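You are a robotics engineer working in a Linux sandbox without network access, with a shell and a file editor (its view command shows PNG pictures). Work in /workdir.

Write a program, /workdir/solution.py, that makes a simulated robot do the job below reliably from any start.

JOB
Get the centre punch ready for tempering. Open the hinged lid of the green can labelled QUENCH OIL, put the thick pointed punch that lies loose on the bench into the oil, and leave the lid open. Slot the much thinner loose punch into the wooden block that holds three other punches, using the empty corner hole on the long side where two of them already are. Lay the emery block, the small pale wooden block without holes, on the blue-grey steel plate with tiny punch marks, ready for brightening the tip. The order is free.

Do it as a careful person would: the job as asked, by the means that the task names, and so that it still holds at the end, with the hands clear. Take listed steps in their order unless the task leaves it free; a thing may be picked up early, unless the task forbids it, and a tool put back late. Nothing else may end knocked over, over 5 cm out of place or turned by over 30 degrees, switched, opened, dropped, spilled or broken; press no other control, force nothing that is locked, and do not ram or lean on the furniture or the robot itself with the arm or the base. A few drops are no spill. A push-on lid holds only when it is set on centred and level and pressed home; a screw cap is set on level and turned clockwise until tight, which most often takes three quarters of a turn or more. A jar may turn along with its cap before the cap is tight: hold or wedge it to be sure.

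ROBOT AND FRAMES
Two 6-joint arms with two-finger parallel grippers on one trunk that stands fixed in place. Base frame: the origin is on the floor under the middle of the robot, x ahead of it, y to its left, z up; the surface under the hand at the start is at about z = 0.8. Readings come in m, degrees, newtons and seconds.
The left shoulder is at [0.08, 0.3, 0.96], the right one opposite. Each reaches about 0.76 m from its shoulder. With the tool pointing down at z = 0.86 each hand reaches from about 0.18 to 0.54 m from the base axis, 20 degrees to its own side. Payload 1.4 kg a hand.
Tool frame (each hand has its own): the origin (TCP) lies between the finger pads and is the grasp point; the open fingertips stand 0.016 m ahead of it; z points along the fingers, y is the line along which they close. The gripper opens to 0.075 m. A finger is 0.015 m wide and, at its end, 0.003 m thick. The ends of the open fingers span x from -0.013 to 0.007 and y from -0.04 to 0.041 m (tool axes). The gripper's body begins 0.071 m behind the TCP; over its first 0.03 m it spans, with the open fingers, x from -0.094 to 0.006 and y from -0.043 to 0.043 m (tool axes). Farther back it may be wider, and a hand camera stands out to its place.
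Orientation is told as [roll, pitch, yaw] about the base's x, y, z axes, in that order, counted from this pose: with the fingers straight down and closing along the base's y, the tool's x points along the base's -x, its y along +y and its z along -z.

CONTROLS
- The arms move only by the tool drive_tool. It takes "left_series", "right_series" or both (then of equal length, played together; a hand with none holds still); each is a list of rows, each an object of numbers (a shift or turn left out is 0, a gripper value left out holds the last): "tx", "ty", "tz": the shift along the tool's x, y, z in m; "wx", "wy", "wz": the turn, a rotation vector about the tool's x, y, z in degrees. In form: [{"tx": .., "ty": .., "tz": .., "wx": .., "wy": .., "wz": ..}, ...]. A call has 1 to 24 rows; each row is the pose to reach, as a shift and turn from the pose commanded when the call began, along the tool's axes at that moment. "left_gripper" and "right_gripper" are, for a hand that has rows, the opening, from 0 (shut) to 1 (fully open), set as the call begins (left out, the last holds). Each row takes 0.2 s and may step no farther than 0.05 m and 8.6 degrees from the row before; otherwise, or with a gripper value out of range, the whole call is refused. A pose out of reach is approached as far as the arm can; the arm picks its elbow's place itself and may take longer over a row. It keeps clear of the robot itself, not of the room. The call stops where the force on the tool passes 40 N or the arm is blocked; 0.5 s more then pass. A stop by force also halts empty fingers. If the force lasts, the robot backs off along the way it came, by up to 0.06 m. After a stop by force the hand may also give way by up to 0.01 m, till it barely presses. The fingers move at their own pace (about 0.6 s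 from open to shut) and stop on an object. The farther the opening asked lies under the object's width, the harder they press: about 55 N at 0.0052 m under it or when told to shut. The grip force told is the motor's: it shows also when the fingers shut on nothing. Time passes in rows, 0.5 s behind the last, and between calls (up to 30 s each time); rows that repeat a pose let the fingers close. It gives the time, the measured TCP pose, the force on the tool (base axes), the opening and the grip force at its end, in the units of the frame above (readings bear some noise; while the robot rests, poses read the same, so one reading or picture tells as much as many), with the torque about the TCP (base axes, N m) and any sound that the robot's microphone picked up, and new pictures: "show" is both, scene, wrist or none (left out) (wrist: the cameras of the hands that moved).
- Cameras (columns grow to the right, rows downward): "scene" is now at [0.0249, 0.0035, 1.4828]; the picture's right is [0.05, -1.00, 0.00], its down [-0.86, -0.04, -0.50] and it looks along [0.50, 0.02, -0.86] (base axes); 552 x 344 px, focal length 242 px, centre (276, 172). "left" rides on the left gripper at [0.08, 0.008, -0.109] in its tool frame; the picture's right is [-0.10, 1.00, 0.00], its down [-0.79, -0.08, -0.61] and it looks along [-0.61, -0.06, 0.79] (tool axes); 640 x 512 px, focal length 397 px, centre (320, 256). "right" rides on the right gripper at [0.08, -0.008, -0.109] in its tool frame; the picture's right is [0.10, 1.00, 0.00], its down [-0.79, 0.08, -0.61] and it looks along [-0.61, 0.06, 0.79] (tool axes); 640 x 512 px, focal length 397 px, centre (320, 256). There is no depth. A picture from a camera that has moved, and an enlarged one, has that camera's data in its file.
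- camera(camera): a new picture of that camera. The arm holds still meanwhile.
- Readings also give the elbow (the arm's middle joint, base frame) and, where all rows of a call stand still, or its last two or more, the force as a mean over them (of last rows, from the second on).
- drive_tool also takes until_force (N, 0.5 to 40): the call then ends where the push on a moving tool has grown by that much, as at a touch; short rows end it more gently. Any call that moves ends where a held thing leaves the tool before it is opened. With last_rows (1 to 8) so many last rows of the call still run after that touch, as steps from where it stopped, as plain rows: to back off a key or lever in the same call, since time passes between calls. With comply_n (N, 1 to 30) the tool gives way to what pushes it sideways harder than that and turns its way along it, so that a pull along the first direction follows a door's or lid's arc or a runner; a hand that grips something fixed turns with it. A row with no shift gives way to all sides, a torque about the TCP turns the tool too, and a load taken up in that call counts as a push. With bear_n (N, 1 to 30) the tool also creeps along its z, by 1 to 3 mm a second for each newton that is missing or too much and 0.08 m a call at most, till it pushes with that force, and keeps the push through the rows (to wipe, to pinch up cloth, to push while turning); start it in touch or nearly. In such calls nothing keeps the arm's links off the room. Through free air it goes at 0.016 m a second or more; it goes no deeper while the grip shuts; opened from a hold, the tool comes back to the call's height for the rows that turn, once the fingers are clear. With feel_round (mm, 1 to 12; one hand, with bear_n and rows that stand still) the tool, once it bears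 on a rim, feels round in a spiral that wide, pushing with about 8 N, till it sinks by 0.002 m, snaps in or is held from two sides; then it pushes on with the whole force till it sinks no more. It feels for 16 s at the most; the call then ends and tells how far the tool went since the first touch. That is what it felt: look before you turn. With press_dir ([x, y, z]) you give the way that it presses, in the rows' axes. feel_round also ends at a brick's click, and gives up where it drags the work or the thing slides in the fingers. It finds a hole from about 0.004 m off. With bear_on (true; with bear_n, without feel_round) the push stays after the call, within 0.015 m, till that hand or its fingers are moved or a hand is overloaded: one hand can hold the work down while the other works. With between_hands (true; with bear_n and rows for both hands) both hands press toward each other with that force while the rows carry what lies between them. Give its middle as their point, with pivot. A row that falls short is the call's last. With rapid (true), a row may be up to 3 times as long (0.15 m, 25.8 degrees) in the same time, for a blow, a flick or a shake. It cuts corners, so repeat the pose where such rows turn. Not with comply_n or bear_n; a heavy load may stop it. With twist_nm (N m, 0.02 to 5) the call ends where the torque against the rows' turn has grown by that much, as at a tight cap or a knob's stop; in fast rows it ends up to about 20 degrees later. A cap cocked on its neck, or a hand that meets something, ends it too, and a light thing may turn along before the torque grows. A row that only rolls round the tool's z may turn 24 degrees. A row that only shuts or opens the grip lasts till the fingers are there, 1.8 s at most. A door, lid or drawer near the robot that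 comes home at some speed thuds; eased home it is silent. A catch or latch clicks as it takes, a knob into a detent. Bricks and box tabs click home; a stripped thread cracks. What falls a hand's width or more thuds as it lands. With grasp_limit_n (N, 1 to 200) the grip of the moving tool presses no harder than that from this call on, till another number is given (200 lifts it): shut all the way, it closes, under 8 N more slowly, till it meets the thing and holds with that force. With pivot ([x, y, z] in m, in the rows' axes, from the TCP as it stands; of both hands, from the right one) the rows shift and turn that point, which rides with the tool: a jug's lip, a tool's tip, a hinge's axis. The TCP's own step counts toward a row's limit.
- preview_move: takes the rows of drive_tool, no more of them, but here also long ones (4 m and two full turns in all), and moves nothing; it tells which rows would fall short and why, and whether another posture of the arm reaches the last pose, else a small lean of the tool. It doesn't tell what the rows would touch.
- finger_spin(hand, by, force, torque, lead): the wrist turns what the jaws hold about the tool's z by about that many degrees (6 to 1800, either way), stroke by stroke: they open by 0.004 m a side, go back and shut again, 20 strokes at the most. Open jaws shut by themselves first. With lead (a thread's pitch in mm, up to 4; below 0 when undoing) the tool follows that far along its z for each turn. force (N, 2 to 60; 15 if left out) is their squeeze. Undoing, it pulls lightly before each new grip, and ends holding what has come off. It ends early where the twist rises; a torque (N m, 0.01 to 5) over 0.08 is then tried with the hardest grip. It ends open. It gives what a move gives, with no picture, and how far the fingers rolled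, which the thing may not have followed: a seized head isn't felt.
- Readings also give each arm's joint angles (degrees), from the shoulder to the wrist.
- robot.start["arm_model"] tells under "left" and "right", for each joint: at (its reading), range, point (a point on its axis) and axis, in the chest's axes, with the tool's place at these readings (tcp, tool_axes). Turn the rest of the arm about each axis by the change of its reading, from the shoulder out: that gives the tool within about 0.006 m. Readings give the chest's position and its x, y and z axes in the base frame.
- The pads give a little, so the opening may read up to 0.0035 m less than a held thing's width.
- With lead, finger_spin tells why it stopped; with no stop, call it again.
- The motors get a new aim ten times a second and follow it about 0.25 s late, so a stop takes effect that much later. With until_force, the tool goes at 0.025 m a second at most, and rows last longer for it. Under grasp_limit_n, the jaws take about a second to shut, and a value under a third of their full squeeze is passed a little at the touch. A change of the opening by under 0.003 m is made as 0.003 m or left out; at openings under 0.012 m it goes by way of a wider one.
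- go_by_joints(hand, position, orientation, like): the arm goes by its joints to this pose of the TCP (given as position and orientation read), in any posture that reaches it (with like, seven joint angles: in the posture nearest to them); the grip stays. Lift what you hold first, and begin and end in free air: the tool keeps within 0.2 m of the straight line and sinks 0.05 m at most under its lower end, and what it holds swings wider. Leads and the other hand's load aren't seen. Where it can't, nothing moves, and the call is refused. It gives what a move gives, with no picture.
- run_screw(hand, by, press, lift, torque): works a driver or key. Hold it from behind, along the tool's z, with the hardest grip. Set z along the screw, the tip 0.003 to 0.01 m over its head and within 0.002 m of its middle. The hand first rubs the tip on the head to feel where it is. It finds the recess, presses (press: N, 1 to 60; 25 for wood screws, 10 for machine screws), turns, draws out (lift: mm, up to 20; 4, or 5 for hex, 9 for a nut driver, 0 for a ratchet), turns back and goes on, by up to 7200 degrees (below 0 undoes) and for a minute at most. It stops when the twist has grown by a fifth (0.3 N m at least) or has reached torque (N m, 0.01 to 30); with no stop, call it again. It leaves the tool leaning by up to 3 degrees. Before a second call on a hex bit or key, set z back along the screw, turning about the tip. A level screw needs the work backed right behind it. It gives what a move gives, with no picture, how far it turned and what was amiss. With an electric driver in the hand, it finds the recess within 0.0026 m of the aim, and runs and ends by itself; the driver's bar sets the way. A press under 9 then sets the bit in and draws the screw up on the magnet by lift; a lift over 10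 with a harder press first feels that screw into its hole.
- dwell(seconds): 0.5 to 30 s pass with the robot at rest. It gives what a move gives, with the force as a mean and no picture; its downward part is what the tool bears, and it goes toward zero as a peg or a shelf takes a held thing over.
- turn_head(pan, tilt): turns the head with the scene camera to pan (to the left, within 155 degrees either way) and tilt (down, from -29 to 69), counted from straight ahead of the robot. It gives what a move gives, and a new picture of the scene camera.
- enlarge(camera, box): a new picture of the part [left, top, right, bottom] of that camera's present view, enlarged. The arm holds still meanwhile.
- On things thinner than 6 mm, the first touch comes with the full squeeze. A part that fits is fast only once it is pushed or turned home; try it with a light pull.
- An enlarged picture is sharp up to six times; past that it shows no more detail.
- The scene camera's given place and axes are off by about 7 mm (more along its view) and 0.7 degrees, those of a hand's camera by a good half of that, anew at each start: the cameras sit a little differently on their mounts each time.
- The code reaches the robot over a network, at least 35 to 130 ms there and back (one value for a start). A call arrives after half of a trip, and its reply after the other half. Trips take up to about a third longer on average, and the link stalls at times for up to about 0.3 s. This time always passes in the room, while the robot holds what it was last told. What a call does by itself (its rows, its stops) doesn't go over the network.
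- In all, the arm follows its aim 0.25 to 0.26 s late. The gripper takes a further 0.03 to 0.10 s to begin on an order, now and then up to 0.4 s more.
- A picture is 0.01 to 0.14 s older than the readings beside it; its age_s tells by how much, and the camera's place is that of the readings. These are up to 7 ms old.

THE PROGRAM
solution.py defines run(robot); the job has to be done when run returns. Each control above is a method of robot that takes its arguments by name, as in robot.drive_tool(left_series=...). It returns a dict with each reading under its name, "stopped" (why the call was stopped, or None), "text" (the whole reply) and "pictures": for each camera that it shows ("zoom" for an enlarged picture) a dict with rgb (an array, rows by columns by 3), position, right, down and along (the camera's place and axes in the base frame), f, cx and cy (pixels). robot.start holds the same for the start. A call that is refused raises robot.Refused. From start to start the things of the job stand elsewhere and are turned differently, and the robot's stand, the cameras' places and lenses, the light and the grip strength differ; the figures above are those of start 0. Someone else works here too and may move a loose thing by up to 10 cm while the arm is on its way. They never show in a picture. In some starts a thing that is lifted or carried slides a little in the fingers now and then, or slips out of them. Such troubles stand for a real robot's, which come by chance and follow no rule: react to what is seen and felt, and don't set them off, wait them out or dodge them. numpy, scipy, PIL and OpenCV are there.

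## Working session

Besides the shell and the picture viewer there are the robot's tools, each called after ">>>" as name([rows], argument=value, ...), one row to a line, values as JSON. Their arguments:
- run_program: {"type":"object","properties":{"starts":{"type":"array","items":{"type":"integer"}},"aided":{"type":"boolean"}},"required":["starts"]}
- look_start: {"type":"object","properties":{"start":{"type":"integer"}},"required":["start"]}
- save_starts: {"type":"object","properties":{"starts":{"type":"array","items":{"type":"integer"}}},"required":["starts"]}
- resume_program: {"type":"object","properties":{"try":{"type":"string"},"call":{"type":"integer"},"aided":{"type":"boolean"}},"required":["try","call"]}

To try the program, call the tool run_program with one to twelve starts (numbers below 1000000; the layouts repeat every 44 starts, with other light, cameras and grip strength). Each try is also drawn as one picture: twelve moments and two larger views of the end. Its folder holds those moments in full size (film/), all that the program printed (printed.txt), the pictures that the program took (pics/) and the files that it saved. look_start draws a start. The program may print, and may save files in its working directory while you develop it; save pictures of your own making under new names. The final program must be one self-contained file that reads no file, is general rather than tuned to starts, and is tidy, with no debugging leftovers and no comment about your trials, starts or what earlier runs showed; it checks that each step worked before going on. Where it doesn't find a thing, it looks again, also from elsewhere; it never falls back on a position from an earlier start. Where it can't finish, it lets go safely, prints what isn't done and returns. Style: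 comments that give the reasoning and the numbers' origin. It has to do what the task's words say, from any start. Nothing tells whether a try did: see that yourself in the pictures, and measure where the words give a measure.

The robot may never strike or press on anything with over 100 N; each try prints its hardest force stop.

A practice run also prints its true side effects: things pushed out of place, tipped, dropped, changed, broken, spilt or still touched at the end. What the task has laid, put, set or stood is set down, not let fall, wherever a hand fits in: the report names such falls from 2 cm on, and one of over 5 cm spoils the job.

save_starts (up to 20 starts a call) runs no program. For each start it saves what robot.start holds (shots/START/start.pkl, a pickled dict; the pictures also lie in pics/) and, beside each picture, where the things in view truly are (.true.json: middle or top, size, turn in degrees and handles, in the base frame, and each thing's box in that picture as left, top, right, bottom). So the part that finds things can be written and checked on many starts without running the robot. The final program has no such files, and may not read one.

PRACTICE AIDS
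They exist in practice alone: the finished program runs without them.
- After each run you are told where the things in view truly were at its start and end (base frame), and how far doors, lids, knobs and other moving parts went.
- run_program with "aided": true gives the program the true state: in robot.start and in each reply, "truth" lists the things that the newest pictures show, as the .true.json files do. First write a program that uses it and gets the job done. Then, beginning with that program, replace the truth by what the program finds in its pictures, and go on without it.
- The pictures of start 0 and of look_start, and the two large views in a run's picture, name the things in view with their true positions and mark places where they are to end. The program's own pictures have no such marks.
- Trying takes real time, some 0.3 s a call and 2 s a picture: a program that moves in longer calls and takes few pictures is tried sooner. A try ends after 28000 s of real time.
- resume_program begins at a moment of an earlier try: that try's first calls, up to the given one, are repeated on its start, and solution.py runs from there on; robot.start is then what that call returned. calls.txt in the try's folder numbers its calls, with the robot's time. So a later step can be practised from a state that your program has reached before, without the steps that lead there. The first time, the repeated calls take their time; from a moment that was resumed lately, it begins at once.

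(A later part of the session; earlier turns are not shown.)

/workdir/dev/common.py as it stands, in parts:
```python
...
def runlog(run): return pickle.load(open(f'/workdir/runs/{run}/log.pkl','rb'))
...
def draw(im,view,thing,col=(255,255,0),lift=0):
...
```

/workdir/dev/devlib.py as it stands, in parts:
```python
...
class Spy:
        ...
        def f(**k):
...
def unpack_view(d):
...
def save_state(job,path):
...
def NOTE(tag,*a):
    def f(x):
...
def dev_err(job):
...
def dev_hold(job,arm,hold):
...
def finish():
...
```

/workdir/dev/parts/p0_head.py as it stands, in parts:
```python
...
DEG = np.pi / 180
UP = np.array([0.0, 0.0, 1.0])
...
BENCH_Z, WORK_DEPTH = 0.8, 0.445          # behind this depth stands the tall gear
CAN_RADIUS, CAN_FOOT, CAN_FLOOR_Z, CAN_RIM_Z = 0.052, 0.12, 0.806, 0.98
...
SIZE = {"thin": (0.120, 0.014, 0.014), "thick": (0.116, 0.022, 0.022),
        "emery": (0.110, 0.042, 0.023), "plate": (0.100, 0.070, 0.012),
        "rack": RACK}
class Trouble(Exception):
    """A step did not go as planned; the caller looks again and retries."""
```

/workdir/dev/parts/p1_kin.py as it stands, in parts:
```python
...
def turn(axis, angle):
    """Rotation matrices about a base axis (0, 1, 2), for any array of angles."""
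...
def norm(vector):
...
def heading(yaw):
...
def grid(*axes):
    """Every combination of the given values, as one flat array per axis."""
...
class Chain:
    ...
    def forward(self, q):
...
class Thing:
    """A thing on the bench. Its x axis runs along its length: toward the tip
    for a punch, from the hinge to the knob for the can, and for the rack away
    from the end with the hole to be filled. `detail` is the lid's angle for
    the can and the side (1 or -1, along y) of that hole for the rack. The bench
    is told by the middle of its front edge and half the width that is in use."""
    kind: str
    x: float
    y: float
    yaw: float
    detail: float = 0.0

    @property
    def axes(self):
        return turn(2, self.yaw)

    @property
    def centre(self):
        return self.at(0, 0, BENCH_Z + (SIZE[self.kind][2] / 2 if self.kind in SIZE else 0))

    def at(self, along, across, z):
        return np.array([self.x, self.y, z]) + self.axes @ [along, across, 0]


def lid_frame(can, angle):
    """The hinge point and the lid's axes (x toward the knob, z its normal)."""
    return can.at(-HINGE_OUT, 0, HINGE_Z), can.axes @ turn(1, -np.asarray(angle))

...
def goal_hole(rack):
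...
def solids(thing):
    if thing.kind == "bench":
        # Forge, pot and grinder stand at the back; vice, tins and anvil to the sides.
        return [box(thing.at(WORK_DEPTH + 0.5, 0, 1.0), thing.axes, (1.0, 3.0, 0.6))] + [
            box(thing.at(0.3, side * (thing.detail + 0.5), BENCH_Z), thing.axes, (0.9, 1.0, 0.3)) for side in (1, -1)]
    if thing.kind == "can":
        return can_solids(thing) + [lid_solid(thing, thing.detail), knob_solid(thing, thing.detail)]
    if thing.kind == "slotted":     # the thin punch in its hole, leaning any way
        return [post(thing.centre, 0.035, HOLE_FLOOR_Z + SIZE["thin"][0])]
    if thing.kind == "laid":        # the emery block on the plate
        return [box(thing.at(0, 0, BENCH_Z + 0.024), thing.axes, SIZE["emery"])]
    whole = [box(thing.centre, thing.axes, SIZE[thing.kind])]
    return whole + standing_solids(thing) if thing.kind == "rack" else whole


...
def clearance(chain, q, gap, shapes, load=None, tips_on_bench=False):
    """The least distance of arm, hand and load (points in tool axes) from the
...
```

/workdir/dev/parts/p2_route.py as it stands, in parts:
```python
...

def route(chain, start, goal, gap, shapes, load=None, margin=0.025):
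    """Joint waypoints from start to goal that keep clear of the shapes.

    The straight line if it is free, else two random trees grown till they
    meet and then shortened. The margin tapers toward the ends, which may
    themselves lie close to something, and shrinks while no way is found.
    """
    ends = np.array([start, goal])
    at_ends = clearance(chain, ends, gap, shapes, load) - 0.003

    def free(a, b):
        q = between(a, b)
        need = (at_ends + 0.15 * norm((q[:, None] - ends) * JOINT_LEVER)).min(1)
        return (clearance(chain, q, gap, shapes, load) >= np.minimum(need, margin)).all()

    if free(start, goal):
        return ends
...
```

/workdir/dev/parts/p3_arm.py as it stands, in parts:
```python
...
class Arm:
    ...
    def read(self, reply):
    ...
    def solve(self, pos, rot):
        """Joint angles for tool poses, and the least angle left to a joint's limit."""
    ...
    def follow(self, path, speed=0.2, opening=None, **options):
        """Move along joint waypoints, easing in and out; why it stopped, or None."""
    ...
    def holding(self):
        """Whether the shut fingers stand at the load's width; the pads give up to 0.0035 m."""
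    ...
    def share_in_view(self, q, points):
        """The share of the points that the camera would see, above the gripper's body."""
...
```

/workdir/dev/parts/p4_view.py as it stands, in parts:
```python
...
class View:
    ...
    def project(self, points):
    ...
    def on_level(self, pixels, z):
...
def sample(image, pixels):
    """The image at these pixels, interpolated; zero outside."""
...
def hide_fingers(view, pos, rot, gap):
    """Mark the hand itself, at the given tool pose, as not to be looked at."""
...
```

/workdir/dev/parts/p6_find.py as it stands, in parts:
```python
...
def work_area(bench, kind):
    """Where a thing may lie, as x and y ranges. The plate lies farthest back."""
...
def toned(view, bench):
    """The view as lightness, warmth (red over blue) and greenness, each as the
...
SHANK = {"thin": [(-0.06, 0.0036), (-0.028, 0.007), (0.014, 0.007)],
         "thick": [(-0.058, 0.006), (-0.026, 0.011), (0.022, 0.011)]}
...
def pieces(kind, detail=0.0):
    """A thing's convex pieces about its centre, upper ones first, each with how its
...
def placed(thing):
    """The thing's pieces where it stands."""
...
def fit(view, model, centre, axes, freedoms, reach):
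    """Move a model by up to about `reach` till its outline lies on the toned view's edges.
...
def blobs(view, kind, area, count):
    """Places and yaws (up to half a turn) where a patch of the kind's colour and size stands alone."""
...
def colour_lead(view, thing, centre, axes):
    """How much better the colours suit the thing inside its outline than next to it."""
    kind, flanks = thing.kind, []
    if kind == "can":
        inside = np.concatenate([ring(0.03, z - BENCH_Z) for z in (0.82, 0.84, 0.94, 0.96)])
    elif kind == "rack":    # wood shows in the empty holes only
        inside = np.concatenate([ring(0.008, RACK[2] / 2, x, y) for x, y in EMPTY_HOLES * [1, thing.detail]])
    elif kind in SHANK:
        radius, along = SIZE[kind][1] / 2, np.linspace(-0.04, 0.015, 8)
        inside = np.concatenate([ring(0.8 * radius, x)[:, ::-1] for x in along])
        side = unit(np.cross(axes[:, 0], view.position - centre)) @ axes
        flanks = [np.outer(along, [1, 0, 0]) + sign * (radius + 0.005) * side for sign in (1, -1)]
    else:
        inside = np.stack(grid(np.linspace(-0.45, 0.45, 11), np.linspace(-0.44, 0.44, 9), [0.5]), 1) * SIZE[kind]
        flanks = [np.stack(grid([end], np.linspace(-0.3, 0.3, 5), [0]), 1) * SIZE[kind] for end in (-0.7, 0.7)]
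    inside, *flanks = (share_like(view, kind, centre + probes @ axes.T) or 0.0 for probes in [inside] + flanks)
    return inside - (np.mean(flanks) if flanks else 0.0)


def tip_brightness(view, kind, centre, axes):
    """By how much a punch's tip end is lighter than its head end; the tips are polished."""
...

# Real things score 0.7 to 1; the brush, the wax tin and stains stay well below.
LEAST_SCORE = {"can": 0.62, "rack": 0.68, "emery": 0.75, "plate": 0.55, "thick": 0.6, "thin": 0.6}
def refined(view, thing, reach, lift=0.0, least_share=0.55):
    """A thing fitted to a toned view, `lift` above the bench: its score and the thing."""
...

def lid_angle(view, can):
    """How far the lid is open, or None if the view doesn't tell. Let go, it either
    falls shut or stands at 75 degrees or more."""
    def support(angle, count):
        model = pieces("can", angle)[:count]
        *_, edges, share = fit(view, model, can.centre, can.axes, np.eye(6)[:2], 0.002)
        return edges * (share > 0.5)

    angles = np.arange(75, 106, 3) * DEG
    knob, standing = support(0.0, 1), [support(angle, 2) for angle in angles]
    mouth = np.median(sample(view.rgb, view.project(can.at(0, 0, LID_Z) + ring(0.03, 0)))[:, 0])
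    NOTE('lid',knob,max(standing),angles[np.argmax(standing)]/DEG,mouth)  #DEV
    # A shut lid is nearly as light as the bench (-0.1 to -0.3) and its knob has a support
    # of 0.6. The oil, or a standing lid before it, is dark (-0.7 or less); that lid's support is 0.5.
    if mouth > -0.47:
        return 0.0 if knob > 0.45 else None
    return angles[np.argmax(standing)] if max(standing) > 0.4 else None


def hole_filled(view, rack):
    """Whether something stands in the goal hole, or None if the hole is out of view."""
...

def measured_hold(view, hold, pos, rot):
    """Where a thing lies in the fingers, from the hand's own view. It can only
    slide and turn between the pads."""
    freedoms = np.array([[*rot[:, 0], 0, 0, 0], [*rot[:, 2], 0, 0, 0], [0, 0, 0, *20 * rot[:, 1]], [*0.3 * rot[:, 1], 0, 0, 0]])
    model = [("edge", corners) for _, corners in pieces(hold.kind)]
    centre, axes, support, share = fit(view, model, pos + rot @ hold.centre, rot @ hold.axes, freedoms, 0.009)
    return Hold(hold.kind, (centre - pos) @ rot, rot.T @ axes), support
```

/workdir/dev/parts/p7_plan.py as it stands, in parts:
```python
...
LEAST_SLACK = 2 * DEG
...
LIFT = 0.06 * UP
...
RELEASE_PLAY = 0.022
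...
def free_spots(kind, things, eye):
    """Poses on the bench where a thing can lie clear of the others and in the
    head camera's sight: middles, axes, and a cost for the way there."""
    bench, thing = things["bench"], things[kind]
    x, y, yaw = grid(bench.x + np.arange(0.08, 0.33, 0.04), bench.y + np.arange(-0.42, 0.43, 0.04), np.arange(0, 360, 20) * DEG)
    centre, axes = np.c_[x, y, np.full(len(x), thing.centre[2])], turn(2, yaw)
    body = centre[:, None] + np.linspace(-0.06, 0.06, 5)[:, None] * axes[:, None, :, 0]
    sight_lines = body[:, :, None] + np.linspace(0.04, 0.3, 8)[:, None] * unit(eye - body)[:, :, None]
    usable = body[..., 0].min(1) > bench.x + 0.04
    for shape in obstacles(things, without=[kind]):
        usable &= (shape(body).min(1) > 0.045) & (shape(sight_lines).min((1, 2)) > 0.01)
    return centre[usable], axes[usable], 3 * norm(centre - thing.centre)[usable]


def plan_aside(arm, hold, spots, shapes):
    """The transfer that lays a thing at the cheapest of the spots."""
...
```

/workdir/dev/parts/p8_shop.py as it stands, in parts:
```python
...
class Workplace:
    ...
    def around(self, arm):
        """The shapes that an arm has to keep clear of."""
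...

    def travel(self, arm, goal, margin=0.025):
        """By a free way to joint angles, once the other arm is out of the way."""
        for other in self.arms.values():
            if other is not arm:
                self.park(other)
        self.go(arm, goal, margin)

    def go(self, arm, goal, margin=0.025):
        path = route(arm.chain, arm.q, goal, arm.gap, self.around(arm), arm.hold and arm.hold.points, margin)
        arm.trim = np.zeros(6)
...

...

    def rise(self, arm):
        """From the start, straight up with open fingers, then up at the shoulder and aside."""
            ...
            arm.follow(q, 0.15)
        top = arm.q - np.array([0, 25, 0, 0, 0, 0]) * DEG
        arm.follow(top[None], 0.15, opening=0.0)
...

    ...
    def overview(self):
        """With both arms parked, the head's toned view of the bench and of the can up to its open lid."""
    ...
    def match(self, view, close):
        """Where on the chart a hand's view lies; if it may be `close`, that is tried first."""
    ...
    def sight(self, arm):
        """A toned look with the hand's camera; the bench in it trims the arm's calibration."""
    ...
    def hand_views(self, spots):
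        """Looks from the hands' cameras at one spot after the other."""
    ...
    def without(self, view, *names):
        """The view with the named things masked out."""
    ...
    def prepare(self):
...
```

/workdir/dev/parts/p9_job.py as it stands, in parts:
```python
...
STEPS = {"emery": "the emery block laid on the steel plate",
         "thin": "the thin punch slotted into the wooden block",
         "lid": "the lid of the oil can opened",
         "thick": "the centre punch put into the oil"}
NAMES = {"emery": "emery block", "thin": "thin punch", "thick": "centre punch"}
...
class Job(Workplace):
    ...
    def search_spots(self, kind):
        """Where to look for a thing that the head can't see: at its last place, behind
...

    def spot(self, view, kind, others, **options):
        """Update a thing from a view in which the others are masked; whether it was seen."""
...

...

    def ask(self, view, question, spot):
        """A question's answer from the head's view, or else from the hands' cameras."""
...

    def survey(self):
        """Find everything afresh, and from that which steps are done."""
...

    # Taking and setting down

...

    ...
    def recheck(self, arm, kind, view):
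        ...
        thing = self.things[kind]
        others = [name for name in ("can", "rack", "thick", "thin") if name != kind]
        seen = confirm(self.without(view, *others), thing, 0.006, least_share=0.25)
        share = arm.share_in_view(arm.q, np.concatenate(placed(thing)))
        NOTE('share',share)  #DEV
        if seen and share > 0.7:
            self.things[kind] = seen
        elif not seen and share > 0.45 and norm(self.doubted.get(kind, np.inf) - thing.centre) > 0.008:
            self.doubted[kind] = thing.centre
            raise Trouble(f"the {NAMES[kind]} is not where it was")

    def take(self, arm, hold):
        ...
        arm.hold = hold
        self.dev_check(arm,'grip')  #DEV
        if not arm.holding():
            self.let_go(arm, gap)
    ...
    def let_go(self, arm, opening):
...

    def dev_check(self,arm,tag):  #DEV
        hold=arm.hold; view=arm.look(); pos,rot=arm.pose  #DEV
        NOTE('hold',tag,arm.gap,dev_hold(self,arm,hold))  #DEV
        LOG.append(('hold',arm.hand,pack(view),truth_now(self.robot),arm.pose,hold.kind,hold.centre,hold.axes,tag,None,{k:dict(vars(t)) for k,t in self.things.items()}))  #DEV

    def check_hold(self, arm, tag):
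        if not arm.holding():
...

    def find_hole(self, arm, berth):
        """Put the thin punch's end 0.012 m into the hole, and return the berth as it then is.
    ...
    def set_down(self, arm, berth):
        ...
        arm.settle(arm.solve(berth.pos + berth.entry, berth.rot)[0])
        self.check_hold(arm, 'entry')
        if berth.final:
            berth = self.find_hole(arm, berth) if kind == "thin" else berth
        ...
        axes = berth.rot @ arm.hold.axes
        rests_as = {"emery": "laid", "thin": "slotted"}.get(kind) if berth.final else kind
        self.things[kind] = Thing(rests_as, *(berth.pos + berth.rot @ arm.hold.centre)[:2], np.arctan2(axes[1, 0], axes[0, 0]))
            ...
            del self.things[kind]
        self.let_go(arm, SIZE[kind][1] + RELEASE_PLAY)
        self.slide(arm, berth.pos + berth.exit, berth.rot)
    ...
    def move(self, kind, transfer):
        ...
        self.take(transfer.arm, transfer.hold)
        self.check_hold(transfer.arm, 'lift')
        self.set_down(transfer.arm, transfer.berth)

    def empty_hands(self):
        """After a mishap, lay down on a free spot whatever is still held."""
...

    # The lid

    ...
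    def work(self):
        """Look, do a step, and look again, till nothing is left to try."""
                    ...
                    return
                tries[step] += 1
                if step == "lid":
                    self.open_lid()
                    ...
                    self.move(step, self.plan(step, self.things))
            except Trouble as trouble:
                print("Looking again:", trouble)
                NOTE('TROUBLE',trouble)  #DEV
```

```bash
cd /workdir/dev; for s in 6 7 8 10 11 24 9; do echo "== $s"; grep -B4 -A6 "TROUBLE" /workdir/runs/019_start$s/notes.txt | grep -v " find \| lid " | cut -c1-220 | head -40; done
```

```text
== 6
82 plan emery right 1.49 True
85 sight right 68 [-0.4 -0.3 -0.3]
85 confirm emery 0.413 [18.4 5.4] 1.35
85 share 1
85 TROUBLE the emery block is not where it was
94 confirm can 0.856 [0.0 -0.0] 0
--
97 confirm emery 0.765 [0.6 -0.6] 0.344
97 share 1
104 confirm emery 0.735 [2.0 0.7] -0.159
104 share 1
104 TROUBLE the emery block is not where it was
113 confirm can 0.856 [0.0 -0.0] 0
== 7
83 confirm emery 0.768 [1.2 -0.3] -0.63
83 share 1
87 confirm emery 0.732 [0.5 -3.1] 0
87 share 1
87 TROUBLE the emery block is not where it was
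99 confirm can 0.869 [0.0 0.0] -0.344
--
106 confirm emery 0.728 [-0.5 1.1] 0
106 share 1
107 take emery right [0.9 0.2 1.0] 0.072
110 hold grip 0.0411 true err [-9.  0.  2.] yaw/tilt -37.0 0 (model elev 0)
111 TROUBLE the right hand was stopped: stopped in row 7 (right hand): the held thing left the tool; the commanded pose is now the measured one
124 confirm can 0.87 [-0.0 0.3] 0.344
--
134 share 1
135 take emery right [-0.1 0.6 -1.4] 0.072
138 hold grip 0.0408 true err [-7.  3.  1.] yaw/tilt -28.0 0 (model elev 0)
141 hold lift 0.0408 true err [-8.  2.  0.] yaw/tilt -28.0 0 (model elev 1)
142 TROUBLE the right arm was stopped on its way: stopped in row 8 (right hand): the held thing left the tool; the commanded pose is now the measured one
156 confirm can 0.868 [-0.0 -0.0] 0
== 8
87 plan emery right 1.55 True
91 sight right 153 [-0.3 -1.5 -0.2]
91 confirm emery 0.745 [0.8 0.3] 0
91 share 1
91 TROUBLE the emery block is not where it was
104 confirm can 0.847 [-0.0 -0.0] 0
== 10
93 confirm emery 0.756 [1.1 0.2] -0.344
93 share 1
97 confirm emery 0.576 [0.7 1.9] 0.344
97 share 1
97 TROUBLE the emery block is not where it was
107 confirm can 0.851 [-0.0 0.0] 0
--
208 confirm thick 0.616 [0.5 -1.0] -0.514
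208 share 1
212 confirm thick 0.592 [-0.0 0.3] 0.379
212 share 1
212 TROUBLE the centre punch is not where it was
225 confirm can 0.724 [0.3 -0.3] -3.1
225 confirm emery 1 [-12.0 2.7] 0.471
== 11
84 plan emery right 2.11 True
87 sight right 92 [0.6 -2.4 0.3]
87 confirm emery 0.727 [0.3 -0.5] -0.17
87 share 1
87 TROUBLE the emery block is not where it was
99 confirm can 0.881 [0.0 0.0] 0
== 24
90 confirm emery 0.932 [0.3 -1.0] 0.344
90 share 1
97 confirm emery 0.7 [1.3 0.4] -0.339
97 share 0.833
97 TROUBLE the emery block is not where it was
109 confirm can 0.806 [0.0 0.3] 0.14
== 9
162 hole 0.28
162 survey ['thin'] off [-4.  1.] can 0,0,-0 rack -0,-0,0 emery 9,-1,-0 plate 1,-1,0 thick -0,0,-0 thin -0,1,-13
162 TROUBLE the emery block is not to be found, or there is no way to move it
175 confirm can 0.873 [0.5 -0.0] 0
175 confirm emery 0.905 [-8.9 1.1] 0
--
205 hole 0.252
205 survey ['lid', 'thin'] off [-4.  1.] can 0,0,0 rack -0,-0,0 emery 9,-0,-0 plate 1,-0,-0 thick -0,0,-0 thin -0,1,-13
205 TROUBLE the emery block is not to be found, or there is no way to move it
218 confirm can 0.809 [0.0 0.3] 0.344
--
220 hole 0.271
220 survey ['lid', 'thin'] off [-4.  1.] can 0,0,0 rack -0,-0,0 emery 9,-0,0 plate 1,-3,0 thick 0,0,-0 thin -0,1,-13
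220 TROUBLE the emery block is not to be found, or there is no way to move it
233 confirm can 0.812 [0.0 0.0] 0
233 confirm emery 0.895 [-8.6 0.9] 0
--
273 hole 0.258
273 survey ['lid', 'thick', 'thin'] off [-4.  1.] can 0,0,0 rack -0,-0,0 emery 10,-0,-0 plate 1,0,-0 thin -0,1,-13
273 TROUBLE the emery block is not to be found, or there is no way to move it
286 confirm can 0.83 [-0.0 -0.0] 0
--
288 hole 0.269
288 survey ['lid', 'thick', 'thin'] off [-4.  1.] can 0,0,0 rack -0,-0,0 emery 10,-0,-0 plate 1,-2,-0 thin -0,1,-13
288 TROUBLE the emery block is not to be found, or there is no way to move it
301 confirm can 0.827 [-0.0 0.0] 0
301 confirm emery 0.9 [-8.9 0.9] 0
```

```bash
cd /workdir/dev; sed -n '1,70p' /workdir/runs/019_start9/notes.txt | cut -c1-200; echo ...; tail -32 /workdir/runs/019_start9/notes.txt | cut -c1-200; ls /workdir/runs/019_start9 /workdir/runs/019_start9/film; cat /workdir/runs/019_start9/printed.txt
```

```text
21 find can 0.844 [0.615 0.104 -40.1]
21 find rack 0.95 [0.483 0.256 -0.286]
45 calib left 2 10 [-7.7 2.1 -12.7 0.0 0.0 -0.6]
75 calib right 2 10 [-5.0 2.6 -13.5 0.0 0.1 -0.6]
75 find can 0.866 [0.611 0.108 -39.2]
75 find rack 0.959 [0.476 0.26 0]
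75 prepared 
87 confirm can 0.872 [0.0 0.0] 0
87 lid 0.678 0.199 75 -0.197
87 find rack 0.949 [0.476 0.26 0]
87 find emery 0.946 [0.515 -0.265 26.9]
87 find plate 0.944 [0.529 -0.04 88.3]
87 find thick 0.852 [0.4 -0.0792 -11.3]
87 find thin 0.99 [0.377 0.0711 94.1]
87 survey [] off [-4.  1.] can 0,0,-0 rack -0,-0,0 emery 1,0,-0 plate 0,0,0 thick -0,0,-0 thin 1,-3,0
87 plan emery right 0.894 True
90 sight right 165 [0.4 -1.0 0.4]
90 confirm emery 0.95 [0.3 -0.2] 0
90 share 1
95 confirm emery 0.89 [0.6 -0.8] 0
95 share 1
96 take emery right [1.1 0.6 -0.9] 0.072
99 hold grip 0.041 true err [ 1.  3. -1.] yaw/tilt 27.0 0 (model elev 0)
102 hold lift 0.041 true err [ 1.  1. -2.] yaw/tilt 27.0 1 (model elev -1)
105 hold entry 0.041 true err [-0.  1. -0.] yaw/tilt 88.0 0 (model elev -0)
107 put emery True [0.2 0.6 -0.7] [0.4 0.6 0.3] true err [-2.  1. -0.] yaw/tilt 88.0 0 (model elev -0)
122 confirm can 0.873 [0.3 0.0] 0
122 lid 0.678 0.201 99 -0.189
122 find rack 0.951 [0.476 0.26 0]
122 find emery 0.904 [0.533 -0.0396 87.8]
122 find plate 0.791 [0.529 -0.04 88.0]
122 confirm emery 0.897 [-8.6 0.9] 0
122 find thick 0.862 [0.4 -0.0792 -11.3]
122 find thin 0.984 [0.377 0.071 94.1]
122 survey ['emery'] off [-4.  1.] can 0,0,-0 rack -0,-0,0 emery 0,1,-0 plate 0,0,-0 thick -0,0,-0 thin 1,-3,0
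122 plan thin left 0.216 True
126 sight left 108 [0.6 1.0 -0.0]
126 confirm thin 0.873 [-0.8 1.9] -0.784
126 share 1
131 confirm thin 0.72 [1.7 -0.3] 0.39
131 share 1
132 take thin left [-0.5 0.1 -2.2] 0.044
135 hold grip 0.0129 true err [-2.  1. -2.] yaw/tilt 93.0 0 (model elev -0)
138 hold lift 0.0129 true err [-1.  1. -3.] yaw/tilt 93.0 1 (model elev 0)
142 hold entry 0.0129 true err [0. 0. 0.] yaw/tilt 93.0 90 (model elev 89)
143 enter [-0.7 1.2 -0.7] [-0.1 0.1 1.2]
145 put thin True [-0.9 0.7 -0.7] [-0.9 -1.0 0.8] true err [-1.  1.  0.] yaw/tilt 122.0 90 (model elev 89)
160 confirm can 0.869 [-0.6 0.0] 0
160 lid 0.677 0.204 102 -0.182
160 find rack 0.876 [0.476 0.26 0]
160 find emery 0.901 [0.534 -0.0398 87.8]
160 find plate 0.434 [0.535 -0.0394 88.0]
160 find plate 0.434 [0.535 -0.0394 88.0]
162 sight right 154 [1.0 -1.0 -0.2]
162 find plate 0.626 [0.529 -0.041 88.3]
162 hole 0.28
162 find thick 0.857 [0.4 -0.0792 -11.3]
162 survey ['thin'] off [-4.  1.] can 0,0,-0 rack -0,-0,0 emery 9,-1,-0 plate 1,-1,0 thick -0,0,-0 thin -0,1,-13
162 TROUBLE the emery block is not to be found, or there is no way to move it
175 confirm can 0.873 [0.5 -0.0] 0
175 lid 0.676 0.199 105 -0.2
175 find rack 0.872 [0.476 0.26 0]
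175 find emery 0.903 [0.533 -0.0398 87.8]
175 find plate 0.793 [0.528 -0.04 88.0]
175 confirm emery 0.905 [-8.9 1.1] 0
175 hole 0.268
175 find thick 0.86 [0.4 -0.0792 -11.3]
175 survey ['emery', 'thin'] off [-4.  1.] can 0,0,-0 rack -0,-0,0 emery 0,1,-0 plate -0,0,-0 thick -0,0,-0 thin -0,1,-13
184 knob right 0.0217 [0.3 0.2 0.4]
188 swung 0.0217 [-0.5 -0.0 -0.6] [-2.8 -3.5 0.7] (99.6, [0.615, 0.107, 0.89])
...
271 lid 0.217 0.519 105 -1.1
271 find rack 0.874 [0.476 0.26 0]
271 find emery 0.896 [0.534 -0.0396 87.7]
271 find plate 0.462 [0.537 -0.0411 88.8]
271 find plate 0.462 [0.537 -0.0411 88.8]
273 sight right 159 [1.0 -0.9 -0.3]
273 find plate 0.678 [0.529 -0.0398 88.0]
273 hole 0.258
273 find thick 0.238 [0.708 0.0238 -66.0]
273 survey ['lid', 'thick', 'thin'] off [-4.  1.] can 0,0,0 rack -0,-0,0 emery 10,-0,-0 plate 1,0,-0 thin -0,1,-13
273 TROUBLE the emery block is not to be found, or there is no way to move it
286 confirm can 0.83 [-0.0 -0.0] 0
286 lid 0.2 0.517 105 -1.12
286 find rack 0.873 [0.476 0.26 0]
286 find emery 0.897 [0.534 -0.0396 88.0]
286 find plate 0.462 [0.536 -0.0408 88.0]
286 find plate 0.462 [0.536 -0.0408 88.0]
288 sight right 150 [0.8 -0.6 -0.5]
288 find plate 0.622 [0.529 -0.0419 88.0]
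288 hole 0.269
288 find thick 0.219 [0.489 0.354 173.9]
288 survey ['lid', 'thick', 'thin'] off [-4.  1.] can 0,0,0 rack -0,-0,0 emery 10,-0,-0 plate 1,-2,-0 thin -0,1,-13
288 TROUBLE the emery block is not to be found, or there is no way to move it
301 confirm can 0.827 [-0.0 0.0] 0
301 lid 0.22 0.515 105 -1.1
301 find rack 0.873 [0.476 0.26 0]
301 find emery 0.899 [0.534 -0.0396 87.7]
301 find plate 0.768 [0.528 -0.0414 88.0]
301 confirm emery 0.9 [-8.9 0.9] 0
301 hole 0.256
301 find thick 0.205 [0.505 0.342 -24.4]
301 survey ['emery', 'lid', 'thick', 'thin'] off [-4.  1.] can 0,0,0 rack -0,-0,0 emery 1,1,-0 plate -0,-1,-0 thin -0,1,-13
/workdir/runs/019_start9:
calls.txt
film
film.png
log.pkl
notes.txt
pics
printed.txt
solution.py
state.pkl

/workdir/runs/019_start9/film:
00_0s.png
01_21s.png
02_52s.png
03_103s.png
04_141s.png
05_187s.png
06_204s.png
07_243s.png
08_272s.png
09_391s.png
10_443s.png
11_509s.png
Looking again: the emery block is not to be found, or there is no way to move it
Looking again: the emery block is not to be found, or there is no way to move it
Looking again: the emery block is not to be found, or there is no way to move it
Looking again: the emery block is not to be found, or there is no way to move it
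Looking again: the emery block is not to be found, or there is no way to move it
done ['emery', 'lid', 'thick', 'thin']
```

```bash
cd /workdir/runs; for r in 016* 017* 018* 019*; do grep -B1 " share " $r/notes.txt | grep confirm | sed "s/^/$r /"; done | sed 's/\[//; s/\]//' | awk '{d=sqrt($6*$6+$7*$7); print $4, $5, d, $8, $1}' | sort -k1,1 -k2,2n | awk '{n[$1]++; if (n[$1]<=9) print}'; grep -c . 019_start7/calls.txt; sed -n '108,112p;140,143p' 019_start7/calls.txt | cut -c1-200
```

```text
emery 0.413 19.176 1.35 019_start6
emery 0.561 3.51141 0.344 019_start10
emery 0.576 2.02485 0.344 019_start10
emery 0.664 3.40588 -0.63 019_start11
emery 0.683 5.02892 0 019_start8
emery 0.7 1.36015 -0.339 019_start24
emery 0.715 1.52643 0 019_start24
emery 0.727 0.583095 -0.17 019_start11
emery 0.728 1.2083 0 019_start7
thick 0.519 0.509902 -0.041 019_start10
thick 0.592 0.3 0.379 019_start10
thick 0.616 1.11803 -0.514 019_start10
thick 0.634 2.94109 1.82 019_start10
thick 0.645 6.9 0.533 019_start10
thick 0.734 1.02956 -0.159 019_start6
thick 0.741 1.5 0.344 019_start8
thick 0.749 2.34094 0 019_start24
thick 0.763 1.7 0.159 019_start9
thin 0.608 3.3541 0 019_start6
thin 0.704 0.360555 0 019_start6
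thin 0.72 1.72627 0.39 019_start9
thin 0.722 1.02956 0.63 019_start7
thin 0.763 1.253 0.0445 019_start11
thin 0.785 0.4 0 019_start8
thin 0.795 0.848528 -0.232 019_start7
thin 0.867 0.761577 0.344 019_start11
thin 0.868 1.11803 0 019_start29
296
108 191.8 s drive_tool
109 191.9 s camera
110 191.9 s camera
111 194.3 s drive_tool
112 195.3 s drive_tool
140 228.8 s camera
141 228.9 s camera
142 231.4 s drive_tool
143 232.4 s drive_tool
```

View /workdir/runs/019_start7/film.png

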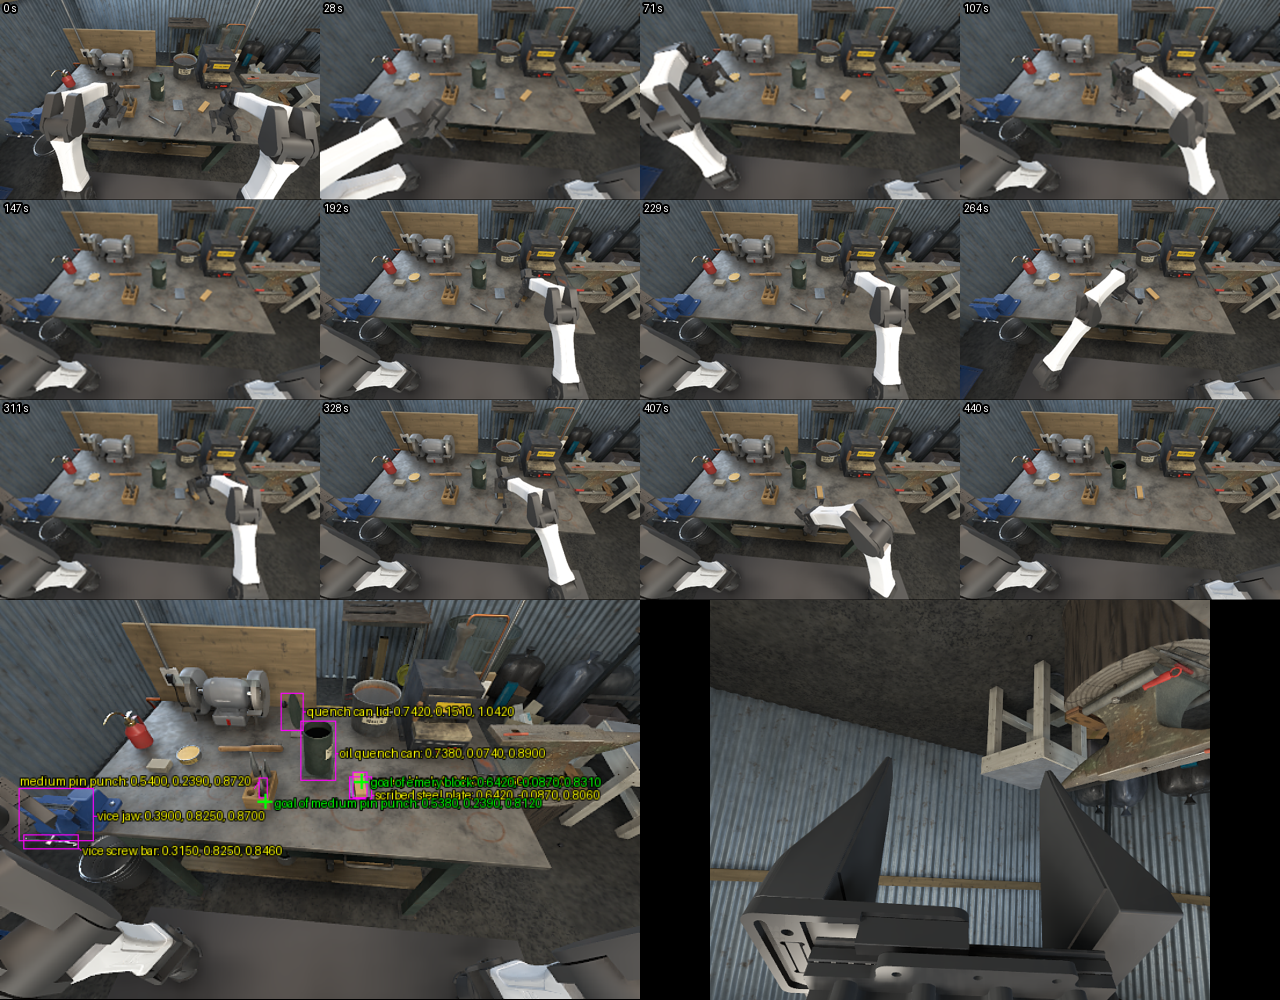

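```bash
cd /workdir/dev; cat > t41.py <<'E'
from common import *
ims=[]
for run in ['019_start10','019_start11','019_start8','019_start24']:
    for e in runlog(run):
        if e[0]=='near' and e[5]=='emery':
            W={k:Thing(**t) for k,t in e[4].items()}
            raw=hide_fingers(unpack_view(e[2]),*e[6],e[7]); v=toned(raw,W['bench'])
            sc,t=max((refined(v,W['emery'],r,least_share=0.25) for r in (0.003,0.006,0.012)),key=lambda f:f[0])
            ins=np.stack(grid(np.linspace(-0.45, 0.45, 11), np.linspace(-0.44, 0.44, 9), [0.5]), 1) * SIZE['emery']
            tones=sample(v.rgb,v.project(t.centre+ins@t.axes.T))
            print(run,round(sc,2),'lead',round(colour_lead(v,t,t.centre,t.axes),2),np.median(tones,0))
            im=raw.rgb.copy(); im[~raw.valid]//=2; draw(im,v,t,(255,0,0)); ims.append(im); break
cv2.imwrite('m.png',cv2.resize(np.vstack([np.hstack(ims[:2]),np.hstack(ims[2:4])])[:,:,::-1],None,fx=0.75,fy=0.75,interpolation=cv2.INTER_AREA))
E
python3 t41.py
```

```text
019_start10 0.59 lead -0.21 [0.236 0.472 0.069]
019_start11 0.67 lead 0.42 [0.404 0.437 0.07 ]
019_start8 0.68 lead 0.44 [0.154 0.395 0.068]
019_start24 0.71 lead 0.49 [0.095 0.434 0.072]
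```

View /workdir/dev/m.png

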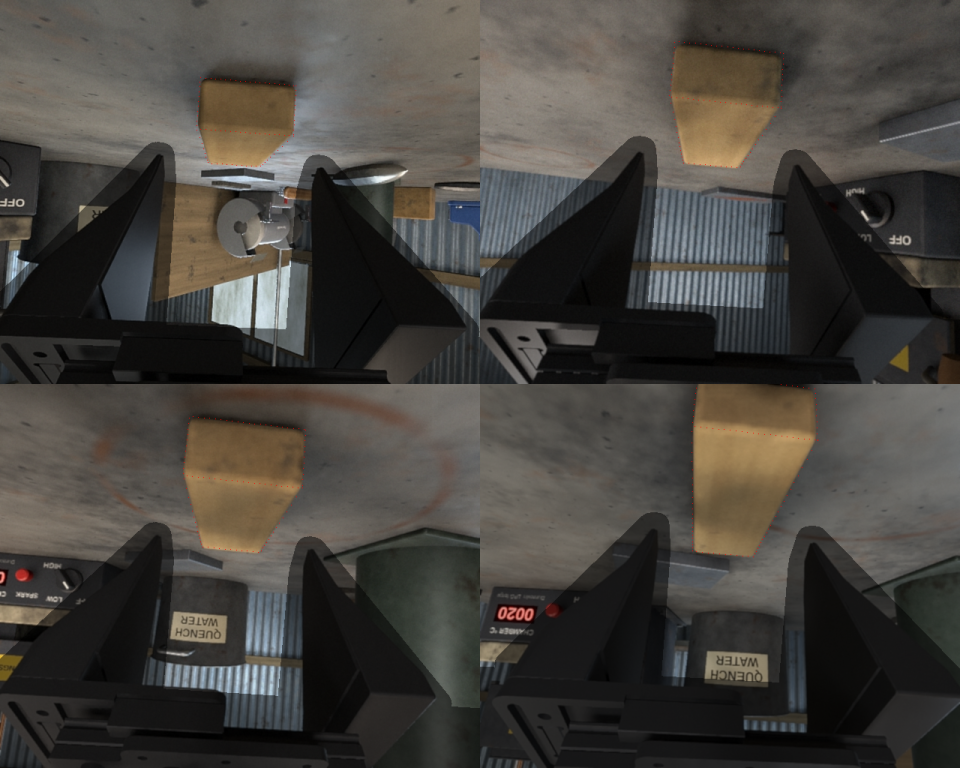

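```bash
cd /workdir/dev; cp -r parts parts_019; python3 - <<'E'
import re
def sub(path, old, new, n=1):
    s=open(path).read(); assert s.count(old)==n, (path, old, s.count(old)); open(path,'w').write(s.replace(old,new))
def cut(path, a, b, new):
    s=open(path).read(); i=s.index(a); j=s.index(b,i) if b else len(s); open(path,'w').write(s[:i]+new+s[j:])
P='parts/p1_kin.py'
sub(P,'''    is told by the middle of its front edge and half the width that is in use."""''','''    is told by the middle of its front edge and half the width that is in use.
    `lift` is how high over the bench a thing rests."""''')
sub(P,'''    detail: float = 0.0

''','''    detail: float = 0.0
    lift: float = 0.0

''')
sub(P,'self.at(0, 0, BENCH_Z + (SIZE','self.at(0, 0, BENCH_Z + self.lift + (SIZE')
sub(P,'''        return np.array([self.x, self.y, z]) + self.axes @ [along, across, 0]
''','''        return np.array([self.x, self.y, z]) + self.axes @ [along, across, 0]

    def apart(self, other):
        """How far its ends are from another pose's."""
        return max(norm(self.at(end, 0, 0) - other.at(end, 0, 0)) for end in (-0.05, 0.05))
''')
cut(P,'    if thing.kind == "laid":','    whole = [box','')

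P='parts/p2_route.py'
sub(P,'def route(chain, start, goal, gap, shapes, load=None, margin=0.025):\n    """Joint waypoints from start to goal that keep clear of the shapes.','def route(start, goal, room, margin):\n    """Joint waypoints from start to goal on which `room`, a function of the joints, keeps a margin.')
sub(P,'clearance(chain, ends, gap, shapes, load) - 0.003','room(ends) - 0.003')
sub(P,'(clearance(chain, q, gap, shapes, load) >= np','(room(q) >= np')

P='parts/p6_find.py'
cut(P,'        flanks = [np.stack(grid([end]','    inside, *flanks = (share_like','''        # So that the block doesn't hide them, they lie low before the near end and high behind the far one.
        far = np.sign((centre - view.position) @ axes[:, 0])
        flanks = [np.stack(grid([0.7 * end], np.linspace(-0.3, 0.3, 5), [0.5 * end * far]), 1) * SIZE[kind] for end in (-1, 1)]
''')
cut(P,'# Real things score','def lid_angle','''def refined(view, thing, reach):
    """A thing fitted to a toned view, its score, and the share of its outline in view."""
    # It slides and turns on the bench. Its distance is left free as well, as the
    # camera's height is uncertain, and is then put right along the line of sight.
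    freedoms = np.array([[1, 0, 0, 0, 0, 0], [0, 1, 0, 0, 0, 0], [0, 0, 0, 0, 0, 20],
                         [*(thing.centre - view.position) * 3, 0, 0, 0]])
    centre, axes, support, share = fit(view, pieces(thing.kind, thing.detail), thing.centre, thing.axes, freedoms, reach)
    score = support + 0.3 * colour_lead(view, thing, centre, axes)
    if thing.kind in SHANK:
        score += 0.15 * tip_brightness(view, thing.kind, centre, axes)
    x, y, _ = view.on_level(view.project(centre), thing.centre[2])
    return replace(thing, x=x, y=y, yaw=np.arctan2(axes[1, 0], axes[0, 0])), score, share


def candidates(view, kind, area, known):
    """Fits for a kind of thing, wherever the area has a patch of its colour."""
    for spot, yaw in blobs(view, kind, area, 1 if kind == "can" else 3):
        if kind == "can":   # first the wall, then the square foot, then the knob's side of it
            can = refined(view, Thing(kind, *spot[:2], 0.0), 0.025)[0]
            can = max((refined(view, replace(can, yaw=a), 0.009) for a in np.arange(0, 90, 18) * DEG), key=lambda f: f[1])[0]
            guesses = [replace(can, yaw=can.yaw + a, detail=known.detail if known else 0.0) for a in np.arange(0, 360, 90) * DEG]
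        elif kind == "rack":
            guesses = [Thing(kind, *spot[:2], yaw + a, side) for a in (0, np.pi) for side in (1, -1)]
        elif kind in SHANK:     # the stout part's middle lies 0.008 m behind the punch's
            guesses = [Thing(kind, *(spot + 0.008 * heading(a))[:2], a) for a in (yaw, yaw + np.pi)]
        else:
            guesses = [Thing(kind, *spot[:2], yaw)]
        yield from (refined(view, guess, 0.004 if kind == "can" else 0.012) for guess in guesses)


# The things themselves score 0.7 to 1; the brush, the wax tin and stains stay below
# these marks. A vacated spot of bench scores 0.2 to 0.4.
LEAST_SCORE = {"can": 0.62, "rack": 0.68, "emery": 0.75, "plate": 0.55, "thick": 0.6, "thin": 0.6}
STILL_THERE = 0.5


def find(view, kind, area=None, known=None):
    """The best match for a kind of thing, in the area or near its known pose, or None.
    A match at the known pose is favoured, and leaves that pose as it is if much of it is hidden."""
    fits = [refined(view, known, reach) for reach in (0.004, 0.009, 0.02)] if known else []
    if area is not None:
        fits += candidates(view, kind, area, known)
    matches = []
    for thing, score, share in fits:
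        if known and thing.apart(known) < 0.008:
            if score > STILL_THERE and share > 0.2:
                matches.append((score + 0.08, thing if share > 0.7 else known))
        elif score > LEAST_SCORE[kind] and share > 0.55:
            matches.append((score, thing))
    NOTE('find',kind,*[('|',f[1],f[2],known and f[0].apart(known)*1e3)[i] for f in sorted(fits,key=lambda f:-f[1])[:1]+sorted(fits[:3*bool(known)],key=lambda f:-f[1])[:1] for i in range(4)],len(matches))  #DEV
    return max(matches, key=lambda match: match[0], default=(0.0, None))[1]


''')
cut(P,'def measured_hold',None,'')

P='parts/p7_plan.py'
sub(P,'np.full(len(x), thing.centre[2])]','np.full(len(x), BENCH_Z + SIZE[kind][2] / 2)]')

P='parts/p8_shop.py'
sub(P,'''    def travel(self, arm''','''    def room(self, arm):
        """The arm's clearance, as a function of its joints. A load is also kept back
        from the bench's front edge, so that it can't fall to the floor."""
        shapes = self.around(arm)

        def room(q):
            if not arm.hold:
                return clearance(arm.chain, q, arm.gap, shapes)
            depth = arm.chain.forward(q)[0][..., 0] - self.things["bench"].x
            return np.minimum(clearance(arm.chain, q, arm.gap, shapes, arm.hold.points), (depth - 0.02) / 2)
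        return room

    def travel(self, arm''')
sub(P,'route(arm.chain, arm.q, goal, arm.gap, self.around(arm), arm.hold and arm.hold.points, margin)','route(arm.q, goal, self.room(arm), margin)')
cut(P,'    def rise(self, arm):','        top = arm.q','''    def plumb(self, arm, height):
        """Straight up or down by this height, or as far as reach and room allow."""
        pos, rot = arm.pose
        q, slack = arm.solve(pos + np.outer(np.linspace(0, height, int(abs(height) / 0.004) + 1), UP), rot)
        room = clearance(arm.chain, q, arm.gap, self.around(arm), arm.hold and arm.hold.points)
        q = q[np.logical_and.accumulate((slack > min(slack[0], LEAST_SLACK) - 0.1 * DEG) & (room > min(room[0], 0.002) - 0.001))]
        if len(q) > 1:
            arm.follow(q[1:], 0.08)

    def rise(self, arm):
        """From the start, straight up with open fingers, then up at the shoulder and aside."""
        self.plumb(arm, 0.05)
''')

P='parts/p9_job.py'
cut(P,'    def spot(self, view','    def ask(self','''    def spot(self, view, kind, others):
        """Update a thing from a view in which the others are masked; whether it was seen."""
        seen = find(self.without(view, *others), kind, work_area(self.things["bench"], kind), self.things.get(kind))
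        if seen:
            self.things[kind] = seen
        return bool(seen)

    def locate(self, view, kind, others):
        """Find a thing in the head's view, or else with the hands' cameras; the view that showed it."""
        for look in itertools.chain([view], self.hand_views(self.search_spots(kind))):
            if self.spot(look, kind, others):
                return look
        self.things.pop(kind, None)
        return None

''')
cut(P,'    def survey(self):','    # Taking and setting down','''    def lid_is_open(self, view):
        seen = find(view, "can", known=self.things["can"])
        if seen:
            self.things["can"] = seen
        else:
            self.spot(view, "can", [])
        can = self.things["can"]
        angle = self.ask(view, lambda look: lid_angle(look, can), can.centre)
        if angle is not None:
            can.detail = angle
        return can.detail > 85 * DEG

    def emery_is_laid(self, view):
        """Whether the emery block's middle lies at least 0.012 m inside the plate's edges."""
        look = self.locate(view, "emery", ["can", "rack"])
        if not self.locate(view, "plate", ["can", "rack", "emery"]) or not look:
            return False
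        # One view doesn't tell how high the block lies: it is on the plate if that puts its middle over it.
        emery, plate = self.things["emery"], self.things["plate"]
        for lift in (SIZE["plate"][2], 0.0):
            middle = look.on_level(look.project(emery.centre), replace(emery, lift=lift).centre[2])
            self.things["emery"] = Thing("emery", *middle[:2], emery.yaw, lift=lift)
            inside = (np.array(SIZE["plate"]) / 2 - abs((middle - plate.centre) @ plate.axes))[:2].min()
            if lift and inside > 0:
                return inside > 0.012
        return False

    def thick_is_in(self, view):
        """The oil hides the centre punch; it is there if it went into the can and is not on the bench."""
        if "thick" in self.released:
            return not self.spot(view, "thick", ["can", "rack", "plate", "thin"])
        self.locate(view, "thick", ["can", "rack", "plate"])
        return False

    def thin_is_slotted(self, view):
        rack = self.things["rack"]
        if "thin" in self.released and self.ask(view, lambda look: hole_filled(self.without(look, "can"), rack), rack.centre):
            self.things["thin"] = Thing("slotted", *goal_hole(rack)[:2], 0.0)
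            return True
        if "thin" in self.things and self.things["thin"].kind == "slotted":
            del self.things["thin"]
        self.locate(view, "thin", ["can", "rack", "plate", "thick"])
        return False

    def survey(self):
        """Find everything afresh, and from that which steps are done."""
        view = self.overview()
        state = {"lid": self.lid_is_open(view)}
        self.spot(view, "rack", ["can"])
        state.update(emery=self.emery_is_laid(view), thick=self.thick_is_in(view), thin=self.thin_is_slotted(view))
        self.done = {step for step in STEPS if state[step]}
        NOTE('survey',sorted(self.done),dev_err(self))  #DEV

''')
cut(P,'        others = [name for name in ("can", "rack", "thick", "thin")','            self.doubted[kind] = thing.centre','''        others = [name for name in ("can", "rack", "thick", "thin") if name != kind]
        seen = find(self.without(view, *others), kind, thing.centre[:2, None] + [-0.1, 0.1], thing)
        expected = arm.share_in_view(arm.q, np.concatenate(placed(thing))) > 0.45
        NOTE('share',arm.share_in_view(arm.q, np.concatenate(placed(thing))))  #DEV
        if seen and seen.apart(thing) < 0.02:
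            self.things[kind] = seen
        elif (seen or expected) and norm(self.doubted.get(kind, np.inf) - thing.centre) > 0.008:
''')
cut(P,'    def check_hold(self','    def find_hole','''    def check_hold(self, arm):
        if not arm.holding():
            raise Trouble(f"the {NAMES[arm.hold.kind]} slipped from the fingers")

''')
sub(P,"        self.check_hold(arm, 'entry')\n","        self.check_hold(arm)\n        self.dev_check(arm,'entry')  #DEV\n")
sub(P,"        self.check_hold(transfer.arm, 'lift')\n","        self.check_hold(transfer.arm)\n")
sub(P,"        self.dev_check(arm,'grip')  #DEV\n","")
cut(P,'    def dev_check(','    def check_hold','''    def dev_check(self,arm,tag):  #DEV
        NOTE('hold',tag,arm.gap,dev_hold(self,arm,arm.hold))  #DEV
  #DEV
''')
cut(P,'        rests_as = {','        self.let_go(arm, SIZE[kind][1] + RELEASE_PLAY)','''        x, y, z = berth.pos + berth.rot @ arm.hold.centre
        if kind == "emery" or not berth.final:
            self.things[kind] = Thing(kind, x, y, np.arctan2(axes[1, 0], axes[0, 0]), lift=z - BENCH_Z - SIZE[kind][2] / 2)
        elif kind == "thin":
            self.things[kind] = Thing("slotted", x, y, 0.0)
        else:
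            del self.things[kind]
''')
cut(P,'    def empty_hands(self):','    # The lid','''    def lay_aside(self, arm):
        """Lay the load on a free spot, or failing that lower it onto what is beneath."""
        spots = free_spots(arm.hold.kind, self.things, self.head.position)
        aside = plan_aside(arm, arm.hold, spots, self.around(arm))
        try:
            if aside.arm:
                return self.set_down(arm, aside.berth)
        except Trouble as trouble:
            print("Lowering the load where it is:", trouble)
        if arm.hold and arm.holding():
            self.plumb(arm, -0.4)

    def empty_hands(self):
        """After a mishap, put down whatever is still held and forget where a lost thing was."""
        for arm in self.arms.values():
            if arm.hold and arm.holding():
                self.lay_aside(arm)
            if arm.hold:
                kind, (pos, rot) = arm.hold.kind, arm.pose
                if kind == "thick" and norm((pos + rot @ arm.hold.centre - self.things["can"].centre)[:2]) < CAN_RADIUS:
                    self.released.add(kind)
                del self.things[kind]
                self.let_go(arm, SIZE[kind][1] + RELEASE_PLAY)
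                self.plumb(arm, LIFT[2])

''')
sub(P,'''                tries[step] += 1
''','''                # A thing that a whole search has missed uses up a turn.
                tries[step] += 1 if step == "lid" or step in self.things else 3
''')
sub(P,'''            except Trouble as trouble:
                print("Looking again:", trouble)
                NOTE('TROUBLE',trouble)  #DEV
''','''            except (Trouble, self.robot.Refused) as trouble:
                print("Looking again:", trouble)
                NOTE('TROUBLE',trouble)  #DEV
        self.empty_hands()
        self.survey()


def run(robot):
    job = Job(robot)
    dev_begin(job)  #DEV
    try:
        job.prepare()
        save_state(job,'state.pkl'); NOTE('prepared')  #DEV
        job.work()
    except (Trouble, robot.Refused) as trouble:
        print("Giving up:", trouble)
    missing = [text for step, text in STEPS.items() if step not in job.done]
    print("Not done: " + "; ".join(missing) if missing else "The job is done.")
''')
sub(P,'    job = Job(robot)\n    dev_begin(job)  #DEV\n','    robot=Spy(robot)  #DEV\n    job = Job(robot)\n')
open('m_job.py','w').write('''
_run=run
def run(robot):
    try: _run(robot)
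    finally: finish()
''')
E
./build.sh m_job.py; grep -n "confirm\|best_fit\|least_share\|\"laid\"" parts/*.py; tail -c 300 parts/p9_job.py | od -c | tail -3; tail -c 100 parts/p6_find.py | od -c | tail -3
```

```text
parts/p9_job.py:16:        self.doubted = {}           # where things lay that a hand's camera failed to confirm
0000420   n   g       e   l   s   e       "   T   h   e       j   o   b
0000440       i   s       d   o   n   e   .   "   )  \n
0000454
0000120   k   "   ,       p   r   o   b   e   s   )       <       0   .
0000140   8  \n  \n  \n
0000144
```

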